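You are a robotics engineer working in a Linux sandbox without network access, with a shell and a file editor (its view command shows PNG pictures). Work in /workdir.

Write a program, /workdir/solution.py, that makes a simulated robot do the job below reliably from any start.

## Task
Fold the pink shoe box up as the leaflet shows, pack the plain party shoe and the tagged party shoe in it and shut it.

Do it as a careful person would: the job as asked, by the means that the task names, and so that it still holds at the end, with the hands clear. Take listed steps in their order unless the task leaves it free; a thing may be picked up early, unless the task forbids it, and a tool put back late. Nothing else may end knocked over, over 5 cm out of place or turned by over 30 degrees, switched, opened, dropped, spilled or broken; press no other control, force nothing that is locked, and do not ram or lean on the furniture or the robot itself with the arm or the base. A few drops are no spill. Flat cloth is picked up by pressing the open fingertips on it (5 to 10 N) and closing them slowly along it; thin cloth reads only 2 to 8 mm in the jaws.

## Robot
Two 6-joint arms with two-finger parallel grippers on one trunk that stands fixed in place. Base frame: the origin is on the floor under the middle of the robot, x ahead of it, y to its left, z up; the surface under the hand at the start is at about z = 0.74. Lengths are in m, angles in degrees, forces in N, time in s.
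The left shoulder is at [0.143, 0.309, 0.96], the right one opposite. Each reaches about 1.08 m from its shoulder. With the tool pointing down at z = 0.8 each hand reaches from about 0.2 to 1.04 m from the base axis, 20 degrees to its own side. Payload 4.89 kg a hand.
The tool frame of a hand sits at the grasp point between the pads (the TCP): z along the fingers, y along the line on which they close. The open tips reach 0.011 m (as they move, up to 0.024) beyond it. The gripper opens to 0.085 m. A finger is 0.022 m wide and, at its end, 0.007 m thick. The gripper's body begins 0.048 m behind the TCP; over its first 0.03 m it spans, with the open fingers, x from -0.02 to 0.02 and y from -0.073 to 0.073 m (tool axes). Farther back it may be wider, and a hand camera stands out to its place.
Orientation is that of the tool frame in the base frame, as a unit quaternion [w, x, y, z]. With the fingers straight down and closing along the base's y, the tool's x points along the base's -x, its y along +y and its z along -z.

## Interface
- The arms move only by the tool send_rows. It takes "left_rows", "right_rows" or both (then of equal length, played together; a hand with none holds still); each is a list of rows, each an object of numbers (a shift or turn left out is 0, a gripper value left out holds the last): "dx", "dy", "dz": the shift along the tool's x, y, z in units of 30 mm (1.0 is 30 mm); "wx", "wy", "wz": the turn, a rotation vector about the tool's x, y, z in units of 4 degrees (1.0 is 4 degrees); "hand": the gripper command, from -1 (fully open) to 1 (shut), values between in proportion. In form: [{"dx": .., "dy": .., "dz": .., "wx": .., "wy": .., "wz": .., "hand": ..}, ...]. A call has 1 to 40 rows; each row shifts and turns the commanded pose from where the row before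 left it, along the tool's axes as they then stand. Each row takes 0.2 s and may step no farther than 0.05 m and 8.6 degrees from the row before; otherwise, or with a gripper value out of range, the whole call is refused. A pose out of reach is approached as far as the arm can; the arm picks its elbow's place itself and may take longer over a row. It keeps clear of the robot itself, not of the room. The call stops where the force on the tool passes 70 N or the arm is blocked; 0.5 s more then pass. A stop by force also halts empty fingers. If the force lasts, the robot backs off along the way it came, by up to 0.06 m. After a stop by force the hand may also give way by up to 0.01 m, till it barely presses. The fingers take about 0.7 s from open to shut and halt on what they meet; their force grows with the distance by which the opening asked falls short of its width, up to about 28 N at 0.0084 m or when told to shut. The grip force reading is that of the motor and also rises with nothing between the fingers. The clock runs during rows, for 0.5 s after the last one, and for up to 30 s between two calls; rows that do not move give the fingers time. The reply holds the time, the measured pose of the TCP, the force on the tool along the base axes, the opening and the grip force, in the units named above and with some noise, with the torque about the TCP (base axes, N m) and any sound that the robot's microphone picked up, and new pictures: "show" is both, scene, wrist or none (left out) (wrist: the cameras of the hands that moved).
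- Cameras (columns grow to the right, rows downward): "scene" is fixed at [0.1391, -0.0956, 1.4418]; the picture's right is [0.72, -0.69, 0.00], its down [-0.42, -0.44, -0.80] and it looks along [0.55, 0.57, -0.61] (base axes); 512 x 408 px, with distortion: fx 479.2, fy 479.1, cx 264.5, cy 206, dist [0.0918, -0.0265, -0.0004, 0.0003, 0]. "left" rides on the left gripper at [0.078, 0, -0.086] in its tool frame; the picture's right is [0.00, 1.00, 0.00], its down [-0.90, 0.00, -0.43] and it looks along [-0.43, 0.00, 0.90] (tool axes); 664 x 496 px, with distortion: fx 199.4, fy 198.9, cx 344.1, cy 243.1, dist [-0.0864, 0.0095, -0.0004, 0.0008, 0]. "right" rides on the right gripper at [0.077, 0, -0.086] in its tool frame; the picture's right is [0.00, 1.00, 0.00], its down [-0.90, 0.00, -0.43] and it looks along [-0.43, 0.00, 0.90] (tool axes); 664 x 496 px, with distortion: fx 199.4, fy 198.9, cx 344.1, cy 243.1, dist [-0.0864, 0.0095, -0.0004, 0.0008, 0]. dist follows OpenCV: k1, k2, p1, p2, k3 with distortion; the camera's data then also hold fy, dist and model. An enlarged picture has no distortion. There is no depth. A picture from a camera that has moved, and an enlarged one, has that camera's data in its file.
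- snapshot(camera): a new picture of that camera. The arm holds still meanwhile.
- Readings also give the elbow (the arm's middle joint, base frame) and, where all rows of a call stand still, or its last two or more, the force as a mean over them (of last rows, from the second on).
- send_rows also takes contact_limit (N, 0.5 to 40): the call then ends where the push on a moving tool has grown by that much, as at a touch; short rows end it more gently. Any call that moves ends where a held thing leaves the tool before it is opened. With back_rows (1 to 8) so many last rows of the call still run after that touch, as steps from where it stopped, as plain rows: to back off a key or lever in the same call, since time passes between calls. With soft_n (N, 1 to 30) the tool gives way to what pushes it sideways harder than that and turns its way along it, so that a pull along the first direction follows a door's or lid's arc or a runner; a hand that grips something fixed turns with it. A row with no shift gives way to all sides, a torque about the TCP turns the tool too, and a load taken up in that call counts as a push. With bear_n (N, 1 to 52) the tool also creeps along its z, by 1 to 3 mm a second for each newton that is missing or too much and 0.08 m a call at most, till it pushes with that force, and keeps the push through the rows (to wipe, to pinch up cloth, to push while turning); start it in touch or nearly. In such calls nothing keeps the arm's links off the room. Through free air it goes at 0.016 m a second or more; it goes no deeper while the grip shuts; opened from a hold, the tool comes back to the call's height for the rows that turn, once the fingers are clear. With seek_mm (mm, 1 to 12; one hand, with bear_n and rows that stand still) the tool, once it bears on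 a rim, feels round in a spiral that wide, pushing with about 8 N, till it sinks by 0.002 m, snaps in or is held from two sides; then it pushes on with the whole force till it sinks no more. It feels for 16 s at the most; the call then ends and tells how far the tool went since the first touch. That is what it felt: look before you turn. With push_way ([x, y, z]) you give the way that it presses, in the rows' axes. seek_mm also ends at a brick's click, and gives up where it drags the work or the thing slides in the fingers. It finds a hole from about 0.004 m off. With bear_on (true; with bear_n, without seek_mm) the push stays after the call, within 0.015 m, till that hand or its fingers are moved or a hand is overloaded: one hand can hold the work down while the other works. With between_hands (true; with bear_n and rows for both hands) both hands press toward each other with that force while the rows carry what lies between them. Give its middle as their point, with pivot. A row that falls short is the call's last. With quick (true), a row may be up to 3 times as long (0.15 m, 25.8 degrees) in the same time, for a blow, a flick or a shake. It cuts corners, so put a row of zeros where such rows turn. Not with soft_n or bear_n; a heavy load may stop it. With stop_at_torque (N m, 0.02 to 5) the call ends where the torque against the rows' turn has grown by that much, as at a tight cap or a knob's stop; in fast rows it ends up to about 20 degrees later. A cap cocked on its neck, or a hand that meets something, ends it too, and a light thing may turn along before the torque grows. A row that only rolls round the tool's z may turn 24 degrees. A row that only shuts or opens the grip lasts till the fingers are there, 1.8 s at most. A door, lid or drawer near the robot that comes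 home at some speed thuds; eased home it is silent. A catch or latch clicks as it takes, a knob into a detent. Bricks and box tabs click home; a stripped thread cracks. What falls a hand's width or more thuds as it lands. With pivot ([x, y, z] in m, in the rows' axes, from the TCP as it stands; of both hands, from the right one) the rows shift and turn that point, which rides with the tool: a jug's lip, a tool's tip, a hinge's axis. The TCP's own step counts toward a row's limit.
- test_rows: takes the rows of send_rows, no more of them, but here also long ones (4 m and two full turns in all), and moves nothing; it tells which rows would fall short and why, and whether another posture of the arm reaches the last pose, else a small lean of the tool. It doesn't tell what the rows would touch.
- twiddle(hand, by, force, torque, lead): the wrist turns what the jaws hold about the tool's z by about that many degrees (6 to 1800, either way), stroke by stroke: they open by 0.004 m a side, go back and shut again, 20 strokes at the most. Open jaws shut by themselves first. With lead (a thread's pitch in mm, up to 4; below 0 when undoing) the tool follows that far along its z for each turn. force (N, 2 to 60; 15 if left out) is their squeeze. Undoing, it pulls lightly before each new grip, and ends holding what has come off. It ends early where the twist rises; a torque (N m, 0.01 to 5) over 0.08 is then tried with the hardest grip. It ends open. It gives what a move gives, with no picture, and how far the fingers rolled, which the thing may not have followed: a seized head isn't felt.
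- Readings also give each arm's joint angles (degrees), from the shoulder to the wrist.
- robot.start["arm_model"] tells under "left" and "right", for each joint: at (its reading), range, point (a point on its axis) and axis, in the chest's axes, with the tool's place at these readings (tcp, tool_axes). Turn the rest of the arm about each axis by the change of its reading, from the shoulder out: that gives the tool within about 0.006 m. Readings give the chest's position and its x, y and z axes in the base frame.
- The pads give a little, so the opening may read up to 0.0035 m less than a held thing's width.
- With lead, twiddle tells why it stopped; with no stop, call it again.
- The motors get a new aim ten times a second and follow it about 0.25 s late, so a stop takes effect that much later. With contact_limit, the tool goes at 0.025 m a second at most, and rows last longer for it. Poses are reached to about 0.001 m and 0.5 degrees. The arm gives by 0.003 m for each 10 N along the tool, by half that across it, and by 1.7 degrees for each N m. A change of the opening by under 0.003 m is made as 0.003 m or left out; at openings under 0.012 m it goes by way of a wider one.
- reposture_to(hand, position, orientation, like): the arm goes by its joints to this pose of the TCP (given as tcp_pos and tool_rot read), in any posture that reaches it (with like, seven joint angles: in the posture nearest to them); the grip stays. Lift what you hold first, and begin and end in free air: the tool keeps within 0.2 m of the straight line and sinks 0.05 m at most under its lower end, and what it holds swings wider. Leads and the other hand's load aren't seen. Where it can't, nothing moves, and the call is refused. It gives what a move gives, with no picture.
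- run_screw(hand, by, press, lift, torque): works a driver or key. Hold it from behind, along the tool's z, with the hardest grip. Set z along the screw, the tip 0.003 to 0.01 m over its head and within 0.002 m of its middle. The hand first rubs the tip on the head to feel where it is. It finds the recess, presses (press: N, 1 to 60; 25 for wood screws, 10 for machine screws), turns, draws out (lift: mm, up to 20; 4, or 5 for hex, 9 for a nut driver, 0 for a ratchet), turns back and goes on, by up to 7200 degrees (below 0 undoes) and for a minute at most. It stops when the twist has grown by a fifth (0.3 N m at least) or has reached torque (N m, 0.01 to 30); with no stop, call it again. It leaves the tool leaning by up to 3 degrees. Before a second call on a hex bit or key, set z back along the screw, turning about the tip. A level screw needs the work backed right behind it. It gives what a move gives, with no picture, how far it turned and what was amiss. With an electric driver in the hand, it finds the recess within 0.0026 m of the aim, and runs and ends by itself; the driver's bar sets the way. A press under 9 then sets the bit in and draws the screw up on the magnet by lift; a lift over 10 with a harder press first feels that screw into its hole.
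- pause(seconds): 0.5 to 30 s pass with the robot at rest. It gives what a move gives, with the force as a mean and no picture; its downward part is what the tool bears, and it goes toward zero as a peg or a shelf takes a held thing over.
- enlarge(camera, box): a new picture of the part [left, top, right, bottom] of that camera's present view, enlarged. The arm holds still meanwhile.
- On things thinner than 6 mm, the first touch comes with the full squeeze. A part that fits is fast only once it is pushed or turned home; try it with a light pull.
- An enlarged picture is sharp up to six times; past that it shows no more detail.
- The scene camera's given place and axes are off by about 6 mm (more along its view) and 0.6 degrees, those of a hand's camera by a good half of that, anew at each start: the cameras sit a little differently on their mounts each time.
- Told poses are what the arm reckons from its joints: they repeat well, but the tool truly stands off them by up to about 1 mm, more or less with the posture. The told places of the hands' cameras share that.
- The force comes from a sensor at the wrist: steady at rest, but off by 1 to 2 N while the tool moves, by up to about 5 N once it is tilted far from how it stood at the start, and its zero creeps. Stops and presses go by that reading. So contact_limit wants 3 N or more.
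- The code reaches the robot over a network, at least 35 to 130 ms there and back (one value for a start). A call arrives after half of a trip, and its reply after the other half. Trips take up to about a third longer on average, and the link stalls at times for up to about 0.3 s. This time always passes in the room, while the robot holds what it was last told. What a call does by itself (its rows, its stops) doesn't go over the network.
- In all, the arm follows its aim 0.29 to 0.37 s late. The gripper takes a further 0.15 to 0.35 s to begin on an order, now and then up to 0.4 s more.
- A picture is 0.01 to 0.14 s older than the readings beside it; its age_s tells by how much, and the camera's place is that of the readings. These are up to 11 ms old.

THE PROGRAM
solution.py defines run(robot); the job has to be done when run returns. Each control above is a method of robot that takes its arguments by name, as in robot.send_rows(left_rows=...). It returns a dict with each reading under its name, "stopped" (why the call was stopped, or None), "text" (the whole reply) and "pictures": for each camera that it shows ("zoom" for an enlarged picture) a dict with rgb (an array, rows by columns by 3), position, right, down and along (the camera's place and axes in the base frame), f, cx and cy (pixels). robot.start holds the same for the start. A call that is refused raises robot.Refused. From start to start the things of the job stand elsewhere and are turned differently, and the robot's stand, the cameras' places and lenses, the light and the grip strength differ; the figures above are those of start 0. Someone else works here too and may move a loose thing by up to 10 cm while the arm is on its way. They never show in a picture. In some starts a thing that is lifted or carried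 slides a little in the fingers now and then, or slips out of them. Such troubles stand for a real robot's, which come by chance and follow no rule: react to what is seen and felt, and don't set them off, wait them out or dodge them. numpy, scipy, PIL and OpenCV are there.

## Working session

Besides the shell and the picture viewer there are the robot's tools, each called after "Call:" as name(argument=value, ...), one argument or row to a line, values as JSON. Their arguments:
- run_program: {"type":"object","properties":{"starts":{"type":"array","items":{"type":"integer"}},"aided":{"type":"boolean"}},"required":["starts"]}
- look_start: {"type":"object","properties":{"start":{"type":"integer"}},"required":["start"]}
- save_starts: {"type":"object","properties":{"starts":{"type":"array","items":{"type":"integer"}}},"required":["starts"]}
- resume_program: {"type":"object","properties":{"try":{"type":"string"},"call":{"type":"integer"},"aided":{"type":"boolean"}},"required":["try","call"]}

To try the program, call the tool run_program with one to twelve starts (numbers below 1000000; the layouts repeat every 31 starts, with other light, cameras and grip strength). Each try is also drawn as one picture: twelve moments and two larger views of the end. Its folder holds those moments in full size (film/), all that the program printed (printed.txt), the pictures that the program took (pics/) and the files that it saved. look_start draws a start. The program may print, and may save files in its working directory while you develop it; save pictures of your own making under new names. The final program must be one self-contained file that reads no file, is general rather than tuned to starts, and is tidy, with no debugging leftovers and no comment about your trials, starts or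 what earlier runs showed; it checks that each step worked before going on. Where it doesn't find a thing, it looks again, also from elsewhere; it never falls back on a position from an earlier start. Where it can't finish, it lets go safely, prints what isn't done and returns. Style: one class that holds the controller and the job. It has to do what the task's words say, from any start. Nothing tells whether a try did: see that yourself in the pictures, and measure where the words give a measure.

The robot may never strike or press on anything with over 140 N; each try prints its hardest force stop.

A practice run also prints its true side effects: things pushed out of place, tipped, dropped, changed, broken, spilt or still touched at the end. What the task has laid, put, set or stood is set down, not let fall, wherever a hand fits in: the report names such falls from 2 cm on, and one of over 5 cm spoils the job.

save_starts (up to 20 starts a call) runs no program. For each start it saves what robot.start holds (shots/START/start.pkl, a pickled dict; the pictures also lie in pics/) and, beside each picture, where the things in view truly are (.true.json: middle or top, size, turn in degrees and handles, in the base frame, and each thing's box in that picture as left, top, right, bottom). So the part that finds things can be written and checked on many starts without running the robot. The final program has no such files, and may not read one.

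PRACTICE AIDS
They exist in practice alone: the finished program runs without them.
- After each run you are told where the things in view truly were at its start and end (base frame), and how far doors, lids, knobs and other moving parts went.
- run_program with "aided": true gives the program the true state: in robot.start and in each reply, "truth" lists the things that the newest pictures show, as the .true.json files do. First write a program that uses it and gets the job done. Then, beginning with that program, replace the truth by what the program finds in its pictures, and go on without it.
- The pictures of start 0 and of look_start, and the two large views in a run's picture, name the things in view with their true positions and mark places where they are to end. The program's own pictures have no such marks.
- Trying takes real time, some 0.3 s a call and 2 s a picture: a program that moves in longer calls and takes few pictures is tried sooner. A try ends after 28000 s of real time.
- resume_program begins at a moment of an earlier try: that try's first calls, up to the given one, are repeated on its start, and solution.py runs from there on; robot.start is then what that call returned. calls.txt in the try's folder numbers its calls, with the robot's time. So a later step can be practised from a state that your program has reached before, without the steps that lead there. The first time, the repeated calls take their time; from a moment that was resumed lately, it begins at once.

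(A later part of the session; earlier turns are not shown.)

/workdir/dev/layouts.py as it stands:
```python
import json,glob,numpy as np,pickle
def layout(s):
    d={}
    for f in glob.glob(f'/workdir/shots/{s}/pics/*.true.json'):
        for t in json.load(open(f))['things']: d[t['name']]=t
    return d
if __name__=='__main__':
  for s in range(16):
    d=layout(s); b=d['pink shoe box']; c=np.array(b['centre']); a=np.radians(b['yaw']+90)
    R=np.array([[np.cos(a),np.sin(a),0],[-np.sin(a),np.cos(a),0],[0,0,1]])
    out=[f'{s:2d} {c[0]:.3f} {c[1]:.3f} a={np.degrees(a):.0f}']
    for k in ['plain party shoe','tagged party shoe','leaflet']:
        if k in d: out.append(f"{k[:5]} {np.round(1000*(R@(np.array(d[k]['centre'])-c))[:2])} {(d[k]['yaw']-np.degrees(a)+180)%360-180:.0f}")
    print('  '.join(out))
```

```bash
cd /workdir; ls dev; wc -l dev/*.py; cat dev/core.py
```

```text
chk.py
core.py
dbg.py
e10.py
e11.py
geo.py
layouts.py
mk.sh
mock.py
model.py
rect.py
sheet.py
steps.py
t1.py
t2.py
t3.py
t4.py
t5.py
tops.py
tops2.py
   25 dev/chk.py
  158 dev/core.py
   59 dev/dbg.py
   27 dev/e10.py
   11 dev/e11.py
   22 dev/geo.py
   14 dev/layouts.py
   61 dev/mock.py
  113 dev/model.py
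   19 dev/rect.py
   13 dev/sheet.py
  188 dev/steps.py
   22 dev/t1.py
   12 dev/t2.py
   11 dev/t3.py
   17 dev/t4.py
    9 dev/t5.py
   18 dev/tops.py
   21 dev/tops2.py
  820 total
import numpy as np
import cv2
from scipy.spatial.transform import Rotation

HANDS = ('left', 'right')
HAND = {1: 'left', -1: 'right'}
U, V, Z = np.eye(3)


def vec(*x):
    return np.array(x, float)


def unit(v):
    return np.asarray(v, float) / np.linalg.norm(v)


def sin(a):
    return np.sin(np.radians(a))


def cos(a):
    return np.cos(np.radians(a))


def turn(axis, degrees):
    return Rotation.from_rotvec(unit(axis) * np.radians(degrees)).as_matrix()


def frame(z, x):
    z = unit(z)
    x = unit(x - z * (x @ z))
    return np.column_stack([x, np.cross(z, x), z])


def tool(lean_u=0.0, lean_v=0.0, camera=180.0):
    """Axes of a tool that points down, its back end leaning toward +u and +v, its camera toward an azimuth."""
    axes = frame(-Z, vec(cos(camera), sin(camera), 0))
    lean = np.hypot(lean_u, lean_v)
    return turn(vec(-lean_v, lean_u, 0), lean) @ axes if lean else axes


def swing(first, last, count):
    """Orientations from one to another on which the camera never faces ahead, where the wrist has its stop."""
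    ends = []
    for axes in (first, last):
        across = np.cross(-Z, axes[:, 2])
        lean = across * np.arctan2(np.linalg.norm(across), -axes[2, 2]) / max(np.linalg.norm(across), 1e-9)
        x = Rotation.from_rotvec(-lean).apply(axes[:, 0])
        ends.append([*lean, np.arctan2(x[1], x[0]) % (2 * np.pi)])
    way = np.linspace(*ends, count + 1)
    return Rotation.from_rotvec(way[:, :3]) * Rotation.from_rotvec(way[:, 3:] * Z) * Rotation.from_rotvec(np.pi * U)


def finger_reach(gap):
    """How far the fingertips reach beyond the TCP at an opening."""
    return np.sqrt(57.5 ** 2 - (gap / 2 - 5.7) ** 2) - 33.3


def project(cam, points):
    d = points - 1000 * np.asarray(cam['position'])
    depth = d @ cam['along']
    x, y = d @ cam['right'] / depth, d @ cam['down'] / depth
    if 'dist' in cam:
        k1, k2, p1, p2, k3 = cam['dist']
        r2 = x * x + y * y
        g = 1 + r2 * (k1 + r2 * (k2 + r2 * k3))
        x, y = x * g + 2 * p1 * x * y + p2 * (r2 + 2 * x * x), y * g + p1 * (r2 + 2 * y * y) + 2 * p2 * x * y
    return np.stack([cam['f'] * x + cam['cx'], cam.get('fy', cam['f']) * y + cam['cy']], -1)


class Core:
    def __init__(self, robot):
        self.robot = robot
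        self.now = robot.start
        self.aim = {}
        self.gap = {h: min(85.0, 1000 * self.now[h + '_gripper_width']) for h in HANDS}
        for h in HANDS:
            self.resync(h)
        self.origin, self.axes = np.zeros(3), np.eye(3)

    def place_box(self, x, y, angle):
        self.origin, self.axes = vec(x, y, 740.0), turn(Z, angle)

    def measured(self, h):
        w, x, y, z = self.now[h + '_tool_rot']
        return 1000 * np.array(self.now[h + '_tcp_pos']), Rotation.from_quat([x, y, z, w]).as_matrix()

    def resync(self, h):
        self.aim[h] = self.measured(h)

    def width(self, h):
        return 1000 * self.now[h + '_gripper_width']

    def tip(self, h):
        p, axes = self.measured(h)
        return self.axes.T @ (p + axes[:, 2] * finger_reach(self.width(h)) - self.origin)

    def force(self, h):
        return self.axes.T @ np.array(self.now[h + '_force'])

    def pose(self, tip, axes, gap=0.0):
        """The TCP pose that puts the point between the fingertips at a place in the box frame."""
        axes = self.axes @ axes
        return self.origin + self.axes @ np.asarray(tip, float) - axes[:, 2] * finger_reach(gap), axes, gap

    def rows(self, paths, step, spin):
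        at = {h: self.aim[h] + (self.gap[h],) for h in paths}
        rows = {h: [] for h in paths}
        for i in range(max(len(p) for p in paths.values())):
            goal = {h: p[min(i, len(p) - 1)] for h, p in paths.items()}
            count = max(1, *(int(np.ceil(np.linalg.norm(goal[h][0] - at[h][0]) / step - 1e-6)) for h in paths))
            while True:
                turns = {h: swing(at[h][1], goal[h][1], count) for h in paths}
                largest = max(np.degrees((r[:-1].inv() * r[1:]).magnitude().max()) for r in turns.values())
                if largest <= spin:
                    break
                count = int(np.ceil(count * largest / spin))
            for h, r in turns.items():
                shifts = r[:-1].inv().apply((goal[h][0] - at[h][0]) / count / 30)
                twists = (r[:-1].inv() * r[1:]).as_rotvec(degrees=True) / 4
                hands = np.clip(1 - 2 * np.linspace(at[h][2], goal[h][2], count + 1)[1:] / 85, -1, 1)
                rows[h] += [dict(zip(('dx', 'dy', 'dz', 'wx', 'wy', 'wz', 'hand'), values))
                            for values in np.column_stack([shifts, twists, hands]).tolist()]
            at = goal
        return rows, at

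    def move(self, paths, step=30.0, spin=8.0, wait=0, **options):
        """Play a pose or a list of poses for each hand; False where the robot stopped early."""
        paths = {h: p if isinstance(p, list) else [p] for h, p in paths.items()}
        rows, end = self.rows(paths, step, spin)
        for h in paths:
            rows[h] += [{}] * wait
            self.aim[h], self.gap[h] = end[h][:2], end[h][2]
        for i in range(0, len(rows[h]), 40):
            self.now = self.robot.send_rows(**{h + '_rows': r[i:i + 40] for h, r in rows.items()}, **options)
            if self.now['stopped']:
                for h in paths:
                    self.resync(h)
                return False
        return True

    def grip(self, h, gap):
        self.move({h: self.aim[h] + (gap,)}, wait=2)
        return self.width(h)

    def shift(self, h, by, **options):
        """Shift a hand that may be pressing on something, and take its aim anew in free air."""
        goal = self.aim[h][0] + self.axes @ by, self.aim[h][1], self.gap[h]
        self.move({h: goal}, **options) or self.move({h: goal}, **options)
        self.resync(h)

    def press(self, h, tip, axes, newtons, gap=0.0):
        """Set the fingertips on a flat part of the card and leave them pressing there."""
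        self.move({h: [self.pose(tip + 30 * Z, axes, gap), self.pose(tip + 8 * Z, axes, gap)]}, step=25)
        self.now = self.robot.send_rows(**{h + '_rows': [{}] * 8}, bear_n=newtons, bear_on=True,
                                        push_way=[float(x) for x in axes.T @ -Z])
        self.resync(h)
```

```bash
cd /workdir; cat dev/steps.py; cat dev/dbg.py; cat dev/mk.sh
```

```text
class Steps(Core):
    def against(self, point, normal, axes):
        """The pose in which the shut fingertips touch the card, whose middle plane holds the point, from the normal's side."""
        stand = 1.3 + 11 * abs(normal @ axes[:, 0]) + 5.5 * abs(normal @ axes[:, 1])
        return self.pose(point + stand * normal, axes)

    def push_arc(self, hinge, out, up, radius, angles, axes):
        """Poses that push a flap, which lies along out and folds toward up, through the angles."""
        return [self.against(hinge + radius * (cos(a) * out + sin(a) * up), sin(a) * out - cos(a) * up, axes)
                for a in angles]

    def hook_arc(self, hinge, out, length, depth, angles, axes):
        """Poses that fold a flap up with a finger that leans outward and reaches so far under its free edge."""
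        slope = np.degrees(np.arctan2(-axes[2, 2], -axes[:, 2] @ out)) + 7
        poses = []
        for a in angles:
            b = max(a, slope)
            edge = hinge + length * (cos(a) * out + sin(a) * Z)
            under = min(depth, (edge[2] - 8) / sin(b))
            poses.append(self.against(edge - under * (cos(b) * out + sin(b) * Z), sin(b) * out - cos(b) * Z, axes))
        return poses

    def pick_up_edge(self, h, hinge, out, length, axes, newtons, give, angle):
        """Lift the free edge of a flat flap by the friction of an upright finger that is pushed against it."""
        def at(r, z):
            return self.pose(hinge + (r + 11) * out + z * Z, axes)
        self.move({h: [at(length + 9, 40), at(length + 9, 7)]}, step=25)
        rest = self.force(h)
        self.move({h: at(length + 9, -4)}, step=2, contact_limit=3)
        low = self.tip(h)[2] - 0.5
        reach = length - newtons / 4
        for _ in range(4):
            self.move({h: at(reach, low)}, step=2, wait=2)
            push = (self.force(h) - rest) @ out
            if push > newtons - 1.5:
                break
            reach -= min(4, (newtons - push) / 3)
        centre = (self.tip(h) - hinge) @ out - 11 - length

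        def arc(a):
            radius = reach - centre - np.interp(a, (3, 15, 30, 55), (0, give, give, -1))
            return at(centre + radius * cos(a), low + radius * sin(a) - np.interp(a, (65, 90), (0, 8)))
        rise = np.degrees(np.cumsum([1, 1, 1, 1, 1.5, 1.5, 2, 2, 2.5, 2.5, 3, 3]) / length)
        self.move({h: [arc(a) for a in rise]}, wait=2)
        lifted = (self.force(h) - rest) @ out
        print('lifted', lifted, 'centre', centre)
        self.move({h: [arc(a) for a in np.arange(rise[-1], angle, 2.5)[1:]]}, wait=1)
        if give: self.dwell(4); self.peek('lifted', at=(0, out[1] * 100, 40), size=220)
        self.move({h: at(length + 14, length * sin(angle) * 0.8)}, step=10)
        self.resync(h)

    def dwell(self, seconds):
        self.now = self.robot.pause(seconds=seconds)

    def raise_front(self):
        self.move({'left': self.pose((-152, -30, 70), tool(0.5, 0, 180)), 'right': self.pose((40, -30, 70), tool(0, -30))})
        self.press('right', vec(40, -30, 2.6), tool(0, -30), 40)
        self.pick_up_edge('left', vec(-69, -30, 0), -U, 63, tool(0.5, 0, 180), 18, 0, 50)
        axes, hinge = tool(-35, 0, 270), vec(-69, 30, 1.3)
        self.move({'left': [self.pose((-155, 30, 30), axes), self.pose((-145, 30, 8), axes)]})
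        self.move({'left': self.hook_arc(hinge, -U, 63, 15, range(10, 131, 10), axes)}, step=7)
        self.move({'left': self.push_arc(hinge, -U, Z, 50, (140, 150, 160), axes)}, step=5)
        self.dwell(12); self.say('front bent'); self.ang()
        self.move({'left': self.push_arc(hinge, -U, Z, 50, (140, 120, 100, 80, 70), axes) + [self.pose((-105, 30, 90), axes)]}, step=12)
        self.shift('right', 100 * Z)
        self.resync('left')

    def front_grip(self, h, angle, lean, offset=35):
        """The tip's place and the axes for a pinch on the front wall, which stands at the angle."""
        side = 1 if h == 'left' else -1
        tilt = turn(V, angle - 90)
        return vec(-69, side * offset, 1.3) + 32 * tilt @ Z, tilt @ tool(0, side * lean, 180 - 90 * side)

    def hold_front(self, h, angle=83, lean=15):
        tip, axes = self.front_grip(h, angle, lean)
        self.move({h: [self.pose(tip - 70 * axes[:, 2], axes, 35), self.pose(tip, axes, 35)]})
        self.move({h: self.pose(tip, axes)}, wait=3)
        self.held = tip, axes

    def let_go(self, h):
        tip, axes = self.held
        self.move({h: self.pose(tip, axes, 30)}, wait=3)
        self.move({h: self.pose(tip - 70 * axes[:, 2], axes, 30)})

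    def carry(self, rotation, pivot, shift=0):
        tip, axes = self.held
        return self.pose(pivot + rotation @ (tip - pivot) + shift, rotation @ axes)

    def raise_back(self):
        side = tool(0, -60, 120)
        self.move({'right': [self.pose((120, -100, 170), tool(0, -35, 150)), self.pose((285, -140, 150), side)]})
        self.hold_front('left', 80, lean=0)
        roll = [self.carry(turn(U, -18 * k) @ turn(V, -5 * k), vec(-67, 238, 0)) for k in np.linspace(0, 1, 5)]
        self.move({'left': roll}, step=8, wait=1)
        self.move({'right': [self.pose((285, -135, 85), side), self.pose((285, -64, 48), side)]}, step=20)
        self.move({'left': roll[::-1]}, step=8)
        self.let_go('left')
        self.move({'left': self.pose((-15, -20, 100), tool(-20, 0, 180))})
        self.press('left', vec(-15, -20, 2.6), tool(-20, 0, 180), 35)
        hinge = vec(69, -64, 1.3)
        self.move({'right': self.push_arc(hinge, U, Z, 218, range(20, 106, 5), side)}, step=20)
        self.dwell(4)
        self.move({'right': self.push_arc(hinge, U, Z, 218, range(100, 39, -10), side)}, step=25)
        self.shift('left', 110 * Z)
        self.move({'left': self.pose((-10, 205, 100), tool(-25, 10, 135))})
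        self.press('left', vec(-10, 205, 2.6), tool(-25, 10, 135), 35)
        sweep = []
        for a in range(50, 141, 10):
            k = np.interp(a, (90, 140), (0, 1))
            axes = tool(15 * k, 40 * k - 60, 120)
            sweep += self.push_arc(hinge + 34 * k * V, U, Z, 218, [a], axes)
        self.move({'right': sweep}, step=20)
        hinge = hinge + 34 * V
        self.move({'right': self.push_arc(hinge, U, Z, 52, [138], axes)}, step=8); self.say('slid')
        self.peek('slid', at=(0, 0, 80), size=280)
        self.move({'right': self.push_arc(hinge, U, Z, 52, (145, 152, 160), axes)}, step=4)
        self.dwell(12); self.say('back bent')
        self.peek('bent', at=(0, 0, 80), size=280)
        back = [self.push_arc(hinge, U, Z, 52, [a], tool(np.interp(a, (85, 140), (45, 15)), -30, 120))[0] for a in range(150, 79, -10)]
        self.move({'right': back + [self.pose((130, -190, 70), tool(30, -30, 120)), self.pose((110, -240, 170), tool(0, -30, 150))]}, step=20)
        self.shift('left', 110 * Z)

    def hold_base(self, side):
        axes = tool(0, side * 15, 180 - 90 * side)
        self.move({HAND[side]: self.pose((-10, side * 70, 120), axes, 45)})
        self.press(HAND[side], vec(0, side * 45, 2.6), axes, 35, 45)

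    def ear_path(self, side, end, angles):
        hinge = vec(end * 69, side * 105, 24)
        poses = []
        for a in angles:
            if end > 0:
                k = np.interp(a, (-20, 60), (0, 1))
                axes = tool(-5 - 17 * k, side * (34 - 17 * k), 180 + side * 30 * (1 - k))
            else:
                axes = tool(np.interp(a, (20, 130), (-12, 5)), side * 17)
            poses += self.push_arc(hinge, side * V, -end * U, np.interp(a, (0, 70), (54, 48)), [a], axes)
        return poses

    def fold_ear(self, side, end):
        h = HAND[side]
        path = self.ear_path(side, end, [*range(-50, 151, 10), 160])
        p, axes, _ = path[0]
        above = p - 75 * axes[:, 2]
        self.move({h: [(above + self.axes @ vec(-70 * (end + 1), side * 25, 10), axes, 0), (above + self.axes @ V * side * 15, axes, 0), path[0]]})
        self.move({h: path}, step=12)
        self.dwell(10); self.ang('ear bent')
        back = self.ear_path(side, end, range(150, 69, -10))
        p, axes, _ = back[-1]
        self.move({h: back + [(p + self.axes @ vec(-20, side * 30, 70), axes, 0)]}, step=15)

    def squeeze_path(self, hinge, out, inward, thick, radius, angles, axes):
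        """Poses in which one finger folds a flap right over while the other comes to lie behind its panel."""
        poses = []
        for a in angles:
            normal = sin(a) * out - cos(a) * inward
            stand = 1.3 + 11 * abs(normal @ axes[:, 0]) + 2.5 * abs(normal @ axes[:, 1])
            finger = hinge + radius * (cos(a) * out + sin(a) * inward) + stand * normal
            behind = np.interp(a, (95, 130), (14, 2)) + thick
            gap = (radius + behind - 3.5) if a < 90 else (finger - hinge) @ inward - 3.5 + behind
            poses.append(self.pose(finger - (3.5 + gap / 2) * inward, axes, gap))
        return poses

    def fold_side(self, side):
        h, out = HAND[side], side * V
        hinge, lift, axes = vec(0, side * 108.3, 1.3), tool(0, 0, 270), tool(-8, 0, 180)
        self.move({h: self.pose((0, side * 250, 110), lift)})
        self.pick_up_edge(h, hinge - 1.3 * Z, out, 130, lift, 8, 1.5, 97)
        self.peek('rest', at=(0, side * 100, 40), size=220)
        push = [self.against(hinge + 130 * (cos(a) * out + sin(a) * Z) - np.interp(a, (30, 90), (24, 20)) * Z, out, axes) for a in (20, *range(30, 91, 10))]
        self.move({h: self.pose((0, side * 252, 90), axes)})
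        self.move({h: push[1:]}, step=10)
        self.peek('up', at=(0, side * 100, 40), size=220)
        top = vec(0, side * 103, 65.5)
        path = self.squeeze_path(top, Z, -out, 6.6, 46, range(0, 171, 10), axes)
        self.move({h: path[0]}, step=5)
        self.move({h: path[1:10]}, step=5)
        self.peek('level', at=(0, side * 100, 40), size=220)
        self.move({h: path[10:15]}, step=4)
        self.peek('140', at=(0, side * 100, 40), size=220)
        self.move({h: path[15:]}, step=3)
        self.move({h: self.pose((0, side * 105, 20), axes)}, wait=6)
        self.peek('squeezed', at=(0, side * 100, 40), size=220)
        self.move({h: self.pose((0, side * 105, 20), axes, 30)}, wait=3)
        self.move({h: self.pose((-12, side * 105, 110), axes, 30)})
        self.peek('done', at=(0, side * 100, 40), size=220)
np.set_printoptions(precision=1, suppress=True, linewidth=220)
class Spy:
    def __init__(s, robot): s.r = robot; s.start = robot.start; s.n = 0; s.Refused = robot.Refused
    def __getattr__(s, k):
        f = getattr(s.r, k)
        def g(**kw):
            out = f(**kw); s.n += 1; return out
        return g
class Debug:
    verbose = True
    def setup(s):
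        s.scene = s.robot.start.get('pictures', {}).get('scene')
    def things(s, rep):
        t = rep.get('truth') or []
        return t['things'] if isinstance(t, dict) else t
    def truebox(s, rep):
        for t in s.things(rep):
            if t['name'] == 'pink shoe box':
                s.place_box(t['centre'][0] * 1000, t['centre'][1] * 1000, t['yaw'] + 90); return True
    def move(s, paths, tag='', **kw):
        ok = super().move(paths, **kw)
        if tag or not ok or s.verbose: s.say(tag, paths)
        return ok
    def press(s, h, *a, **k):
        r = super().press(h, *a, **k); s.say('pressed', [h]); return r
    def say(s, tag, hs=HANDS):
        out = f"[{s.robot.n}] {tag}"
        for h in hs:
            e = s.axes.T @ (s.measured(h)[0] - s.aim[h][0])
            out += f" |{h[0]} {s.tip(h)} F{s.force(h)} w{s.width(h):.1f}" + (f" err{e}" if np.abs(e).max() > 1.2 else '')
        if s.now['stopped']: out += ' STOP ' + str(s.now['stopped'])[:260]
        for l in s.now['text'].split('\n'):
            if 'sound' in l or 'click' in l or 'short' in l: out += ' ## ' + l[:150]
        print(' '.join(out.split()))
    def state(s, rep, tag=''):
        o = []
        for t in s.things(rep):
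            nm = t['name']
            if 'now' in t and 'pink' in nm: o.append(''.join(w[0] for w in nm.split()[3:]).upper() + f"={t['now']:.0f}")
            elif nm == 'pink shoe box':
                a = (t['yaw'] + 90 - np.degrees(np.arctan2(s.axes[1, 0], s.axes[0, 0])) + 180) % 360 - 180
                o.insert(0, f" box {s.axes.T @ (1000 * vec(*t['centre']) - s.origin)} a{a:.1f} t{t['tilt']}")
        print('   TRUTH', tag, ' '.join(sorted(o)))
    def save(s, pic, tag):
        im = np.ascontiguousarray(pic['rgb'][:, :, ::-1]); cv2.putText(im, f'{s.robot.n} {tag}', (5, 18), 0, 0.6, (0, 255, 255), 2)
        cv2.imwrite(f'v_{s.robot.n:03d}.png', im)
    def peek(s, tag='', cam='scene', at=(0, 0, 40), size=200, rebox=False):
        if cam == 'scene':
            if s.scene is None: s.scene = s.robot.snapshot(camera='scene')['pictures']['scene']
            c = s.scene; P = s.origin + s.axes @ vec(*at); m = project(c, P); r = size * c['f'] / np.linalg.norm(P - 1000 * np.array(c['position']))
            b = [max(0, m[0] - r), max(0, m[1] - r * .8), min(511, m[0] + r), min(407, m[1] + r * .8)]
            rep = s.robot.enlarge(camera='scene', box=[int(x) for x in b]); pic = rep['pictures']['zoom']
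        else:
            rep = s.robot.snapshot(camera=cam); pic = rep['pictures'][cam]
        s.state(rep, tag); s.save(pic, tag)
        if rebox: s.truebox(rep)
        return rep
    def ang(s, tag='', cam='scene'):
        rep = s.robot.snapshot(camera=cam); s.state(rep, tag); return rep
#!/bin/sh
cd /workdir; cat dev/core.py dev/steps.py dev/dbg.py > solution.py
cat >> solution.py <<EOT
class J(Debug, Steps): pass
def run(robot):
    d = J(Spy(robot)); d.setup(); d.truebox(robot.start) or d.peek('start', rebox=True, size=400); d.verbose = False
EOT
sed 's/^/    /' >> solution.py
```

```bash
cd /workdir; cat dev/model.py; cat dev/mock.py; cat dev/t3.py
```

```text
"offline clearance and reach model"
import sys,pickle,json,numpy as np,cv2
sys.path.insert(0,'/workdir/dev')
from core import *
np.set_printoptions(precision=1, suppress=True, linewidth=220)
def boxpts(c,h,R=np.eye(3),d=5):
    ax=[np.linspace(-x,x,max(2,int(np.ceil(2*x/d))+1)) for x in h]
    P=np.stack(np.meshgrid(*ax,indexing='ij'),-1).reshape(-1,3)
    P=P[(np.abs(np.abs(P)-h)<1e-6).any(1)]
    return P@R.T+c
def bar(a,b,hx,r):
    a,b=vec(0,*a),vec(0,*b); R=frame(b-a,U); return boxpts((a+b)/2,vec(hx,r,np.linalg.norm(b-a)/2+r*.7),R)
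def cyl(r,z0,z1):
    a=np.arange(0,360,12); return np.array([[r*cos(x),r*sin(x),z] for x in a for z in np.arange(z0,z1+1,8)])
def gripper(gap):
    "points in the tool frame (TCP origin), by part"
    t=finger_reach(gap); g=gap/2; parts={}
    jz=t-44; ang=np.degrees(np.arcsin((g-5.7)/57.5)); a=39.8-ang
    el=vec(30.6+31.5*cos(a)+3.76*sin(a),-83.8+31.5*sin(a)-3.76*cos(a))
    f=boxpts(vec(0,g+3,t-18.7),vec(11,3,18.7),d=3); f2=boxpts(vec(0,g+7,t-30),vec(8,5,10),d=3)
    link=np.vstack([bar((g+7,jz),(g+25.7,jz-7),13.5,6.5),bar((g+25.7,jz-7),el,13.5,7),bar(el,(30.6,-83.8),6,7),bar((12.7,-77.3),(g+7,jz),19.5,6)])
    m=vec(1,-1,1)
    parts['finger+']=np.vstack([f,f2]); parts['finger-']=np.vstack([f,f2])*m
    parts['link']=np.vstack([link,link*m])
    parts['body']=np.vstack([cyl(38,-142,-90),boxpts(vec(0,0,-78),vec(30,37,12),d=8)])
    parts['cam']=np.vstack([boxpts(vec(85,0,-101),vec(15,15,13),turn(V,-25.5)),boxpts(vec(57,0,-113),vec(22,5,5),turn(V,-25))])
    parts['plug']=boxpts(vec(-49,0,-108),vec(13,18,22))
    parts['wrist']=cyl(42,-290,-145)
    return parts
SHAPES={'wall':[(0,-105),(63,-105),(63,105),(0,105)],'ear':[(0,2),(60,2),(64,6),(64,44),(40,57),(0,60.5)],
 'outer':[(0,-70.5),(63,-70.5),(63,70.5),(0,70.5)],'top':[(0,-67),(6.7,-67),(6.7,67),(0,67)],'inner':[(0,-67),(60,-63.5),(60,63.5),(0,67)],
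 'lid':[(0,-97),(134.5,-97),(134.5,97),(0,97)],'wing':[(0,0),(15,4),(29,15),(42,33),(53,58),(53,108),(0,126)],
 'tuck':[(0,-92),(37,-92),(51,-86),(57,-72),(57,72),(51,86),(37,92),(0,92)],'base':[(-69,-108),(69,-108),(69,108),(-69,108)]}
def panels(a):
    "name -> (origin, outward direction, direction along the crease, polygon)"
    g=lambda k:a.get(k,0); out={'base':(1.3*Z,U,V,SHAPES['base'])}
    def fold(o,d,n,ang): return o,cos(ang)*d+sin(ang)*n,cos(ang)*n-sin(ang)*d
    for nm,e in(('F',-1),('B',1)):
        o,d,n=fold(vec(69*e,0,1.3),e*U,Z,g(nm+'W')); out[nm+'W']=(o,d,V,SHAPES['wall'])
        for sn,s in(('L',1),('R',-1)):
            o2,d2,_=fold(o+105*s*V,s*V,n,g(sn+nm+'E')); out[sn+nm+'E']=(o2,d2,d,SHAPES['ear'])
    o,d,n=fold(o+63*d,d,n,g('L')); out['L']=(o,d,V,SHAPES['lid'])
    o2,d2,_=fold(o+134.5*d,d,n,g('T')); out['T']=(o2,d2,V,SHAPES['tuck'])
    for sn,s in(('L',1),('R',-1)):
        o2,d2,_=fold(o+97*s*V,s*V,n,g(sn+'LW')); out[sn+'LW']=(o2,d2,d,SHAPES['wing'])
        o2,d2,n2=fold(vec(0,108.3*s,1.3),s*V,Z,g(sn+'OW')); out[sn+'OW']=(o2,d2,U,SHAPES['outer'])
        o2,d2,n2=fold(o2+63.2*d2,d2,n2,g(sn+'WT')); out[sn+'WT']=(o2,d2,U,SHAPES['top'])
        o2,d2,n2=fold(o2+6.7*d2,d2,n2,g(sn+'IW')); out[sn+'IW']=(o2,d2,U,SHAPES['inner'])
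    return out
def dist(P,panel):
    o,d,c,poly=panel; q=P-o; x=np.stack([q@d,q@c],1); h=np.abs(q@np.cross(d,c))-1.3
    poly=np.array(poly,float); e=np.roll(poly,-1,0)-poly
    rel=x[:,None]-poly; t=np.clip((rel*e).sum(-1)/(e*e).sum(-1),0,1); dd=np.linalg.norm(rel-t[...,None]*e,axis=-1).min(1)
    cr=e[:,0]*rel[...,1]-e[:,1]*rel[...,0]; dd[(cr>=0).all(1)|(cr<=0).all(1)]=0
    return np.hypot(dd,np.maximum(h,0))
_g={}
def clear(tip,R,gap,angles,limit=12):
    if round(gap) not in _g: _g[round(gap)]=gripper(gap)
    tcp=np.asarray(tip,float)-R[:,2]*finger_reach(gap); out={}
    pan=panels(angles)
    for k,P in _g[round(gap)].items():
        P=P@R.T+tcp
        if P[:,2].min()<limit: out[k+':table']=P[:,2].min()
        for n,p in pan.items():
            d=dist(P,p).min()
            if d<limit: out[k+':'+n]=d
    return out
def sweep(items,limit=12):
    best={}
    for i,it in enumerate(items):
        for k,v in clear(*it,limit=limit).items():
            if k not in best or v<best[k][0]: best[k]=(v,i)
    return ' '.join(f'{k}={v:.0f}@{i}' for k,(v,i) in sorted(best.items(),key=lambda kv:kv[1]))
class Arm:
    def __init__(s,h,start=None):
        st=start or pickle.load(open('/workdir/shots/10/start.pkl','rb')); m=st['arm_model'][h]; i=[0,1,3,4,5,6]; c=1000*vec(*st['chest position'])
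        s.at=np.array(m['at'])[i]; s.range=np.array(m['range'])[i]; s.pt=1000*np.array(m['point'])[i]+c; s.ax=np.array([unit(m['axis'][k]) for k in i])
        s.tcp=1000*np.array(m['tcp'])+c; s.R=quat2(st[h+'_tool_rot']); s.q=s.at.copy()
    def fk(s,q):
        R=np.eye(3); t=np.zeros(3); pts=[]; axs=[]
        Rs=Rotation.from_rotvec(s.ax*np.radians(q-s.at)[:,None]).as_matrix()
        for p,a,Q in zip(s.pt,s.ax,Rs):
            pts.append(R@p+t); axs.append(R@a); t=t+R@(p-Q@p); R=R@Q
        return R@s.tcp+t,R@s.R,np.array(pts),np.array(axs)
    def ik(s,p,R,q=None):
        q=(s.q if q is None else q).copy()
        for it in range(40):
            p0,R0,pts,axs=s.fk(q); e=np.r_[p-p0,300*Rotation.from_matrix(R@R0.T).as_rotvec()]
            if np.abs(e).max()<.3: break
            J=np.vstack([np.cross(axs,p0-pts).T,300*axs.T]); dq=J.T@np.linalg.solve(J@J.T+100*np.eye(6),e)
            q=np.clip(q+np.degrees(dq)*min(1,.3/np.abs(dq).max()),*s.range.T)
        s.q=q; return np.abs(e).max()
    def capsules(s,q=None):
        p,R,pts,ax=s.fk(s.q if q is None else q); b,sh,el,w1,w2,fl=pts; a=ax[1]; side=np.sign((el-sh)@a)
        e0=el-a*((el-sh)@a); wc=fl-R[:,2]*100
        return [(sh,e0,58),(e0,el,62),(el,w1,45),(w1-a*side*-40,w2,48),(w2,wc,45),(wc-R[:,2]*40,fl+R[:,2]*60,45),(p-R[:,2]*70-R[:,1]*45,p-R[:,2]*70+R[:,1]*45,22),(p-R[:,2]*100,p-R[:,2]*100+R[:,0]*85,22),(p-R[:,2]*50,p+R[:,2]*15,14)]
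def quat2(q): return Rotation.from_quat([q[1],q[2],q[3],q[0]]).as_matrix()
def capdist(A,B):
    t=np.linspace(0,1,12)[:,None]; best=1e9
    for a0,a1,ra in A:
        for b0,b1,rb in B:
            best=min(best,np.linalg.norm((a0+t*(a1-a0))[:,None]-(b0+t*(b1-b0))[None],axis=-1).min()-ra-rb)
    return best
if __name__=='__main__':
    ims=[]
    for f,(gap,cam) in zip(('002','005','008'),((0,180),(0,110),(40,250))):
        c={k:np.array(v) for k,v in json.load(open(f'/workdir/runs/013_start10/pics/{f}_zoom.json')).items()}; im=cv2.imread(f'/workdir/runs/013_start10/pics/{f}_zoom.png')
        B=turn(Z,-36); R=B@tool(0,0,cam); tcp=vec(659,-12,860)-R[:,2]*finger_reach(gap); im=cv2.resize(im,None,fx=2,fy=2)
        for k,P in gripper(gap).items():
            if k=='wrist': continue
            m=cv2.convexHull((2*project(c,P@R.T+tcp)).astype(np.int32)); cv2.polylines(im,[m],True,(0,255,0),1)
        ims.append(im[200:850,250:950])
    cv2.imwrite('/workdir/pics/fit.png',np.hstack(ims))
"kinematic stand-in for the robot: reach, arm-arm, room clearances per step"
import sys,inspect; sys.path.insert(0,'/workdir/dev')
from model import *
from layouts import layout
def load(extra=''):
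    ns={}; exec(open('/workdir/dev/core.py').read()+open('/workdir/dev/steps.py').read()+extra,ns); ns['print']=lambda *a,**k:None
    class M(ns['Steps']):
        def peek(s,*a,**k): pass
        say=ang=peek
    return M,ns
class Mock:
    class Refused(Exception): pass
    def __init__(s,n,centre=None):
        s.start=pickle.load(open(f'/workdir/shots/{n}/start.pkl','rb')); s.arm={h:Arm(h,s.start) for h in HANDS}
        s.p={h:1000*vec(*s.start[h+'_tcp_pos']) for h in HANDS}; s.R={h:quat2(s.start[h+'_tool_rot']) for h in HANDS}; s.g={h:85. for h in HANDS}
        b=layout(n)['pink shoe box']; s.c=vec(*b['centre'][:2],.74)*1000; s.a=b['yaw']+90; s.log={}; s.tag=''; s.panels=None; s.ignore=(); s.ctl=None; s.hits={}; s.t=0
        s.T=turn(Z,-45 if n else 0); s.on=True
    def note(s,k,v,big=False):
        d=s.log.setdefault(s.tag,{}); d[k]=v if k not in d else (max if big else min)(d[k],v)
    def reply(s,stopped=None):
        r={'stopped':stopped,'text':'','clock':s.t}
        for h in HANDS:
            x,y,z,w=Rotation.from_matrix(s.R[h]).as_quat(); r.update({h+'_tcp_pos':s.p[h]/1000,h+'_tool_rot':[w,x,y,z],h+'_gripper_width':s.g[h]/1000,h+'_force':[0,0,0],h+'_joint angles':np.insert(s.arm[h].q,2,0)})
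        return r
    def pause(s,seconds): s.t+=seconds; return s.reply()
    def send_rows(s,left_rows=None,right_rows=None,**o):
        rows={h:r for h,r in (('left',left_rows),('right',right_rows)) if r}
        for i in range(len(next(iter(rows.values())))):
            s.t+=.2
            for h,r in rows.items():
                g=lambda *k:vec(*[r[i].get(x,0) for x in k])
                s.p[h]=s.p[h]+s.R[h]@g('dx','dy','dz')*30; s.R[h]=s.R[h]@Rotation.from_rotvec(g('wx','wy','wz')*4,degrees=True).as_matrix()
                if 'hand' in r[i]: s.g[h]=(1-r[i]['hand'])*42.5
                s.note('err'+h[0],s.arm[h].ik(s.p[h],s.R[h]),True); q=s.arm[h].q
                s.note('j6',175-abs(q[5])); s.note('j5',min(q[4]%180,180-q[4]%180)); s.note('elb',min(q[2],164-q[2]))
                if s.panels is not None:
                    c=s.ctl; R=c.axes.T@s.R[h]; tip=c.axes.T@(s.p[h]-c.origin)+R[:,2]*finger_reach(s.g[h])
                    for k,v in clear(tip,R,s.g[h],s.panels,limit=10).items():
                        if not any(k.endswith(x) for x in s.ignore):
                            d=s.hits.setdefault(s.tag,{}); k=h[0]+' '+k
                            if v<d.get(k,(99,))[0]: d[k]=(v,tip)
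            C={h:s.arm[h].capsules() for h in HANDS}; s.note('arms',capdist(*C.values()))
            for h in rows:
                for a,b,r in C[h]:
                    for t in (0,.5,1):
                        x=s.T.T@(a+t*(b-a)-s.c); s.note('wallv',x[1]+r,True)
                        if x[2]-r<265 and abs(x[1])<260: s.note('leafu',x[0]+r-.36*max(0,x[2]-r),True)
                s.note('low',min(min(a[2],b[2])-r for a,b,r in C[h][:6])-740)
        s.t+=.5
        return s.reply()
    def report(s):
        for t,d in s.log.items(): print(f'{t:12s}',' '.join(f'{k}={v:.0f}' for k,v in sorted(d.items())))
        for t,d in s.hits.items(): print('  ',t,'; '.join(f'{k}={v:.0f}@{p.round()}' for k,(v,p) in sorted(d.items(),key=lambda kv:kv[1][0])).replace('. ',' ').replace('  ',' '))
def worst(logs):
    out={}
    for n,log in logs.items():
        for t,d in log.items():
            for k,v in d.items():
                big=k[:3] in('err','wal','lea'); o=out.setdefault(t,{})
                if k not in o or (v>o[k][0])==big: o[k]=(v,n)
    for t,d in out.items(): print(f'{t:12s}',' '.join(f'{k}={v:.0f}({n})' for k,(v,n) in sorted(d.items())))
from mock import *
M,ns=load()
r=Mock(10); d=M(r); r.ctl=d; d.place_box(*r.c[:2],r.a)
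def step(tag,f,*a,pan=None,ign=()):
    r.tag=tag; r.panels=pan; r.ignore=('finger+:table','finger-:table')+ign; f(*a)
P=dict(FW=90,BW=90,RFE=-27,LFE=-27,RBE=-22,LBE=-22)
step('park',d.move,{'right':d.pose((0,-230,160),tool(0,-25,180))})
step('hold',d.hold_base,1,pan=P,ign=('base',))
step('F',d.fold_ear,-1,-1,pan=P,ign=('RFE',)); P['RFE']=95
step('B',d.fold_ear,-1,1,pan=P,ign=('RBE',))
r.report()
```

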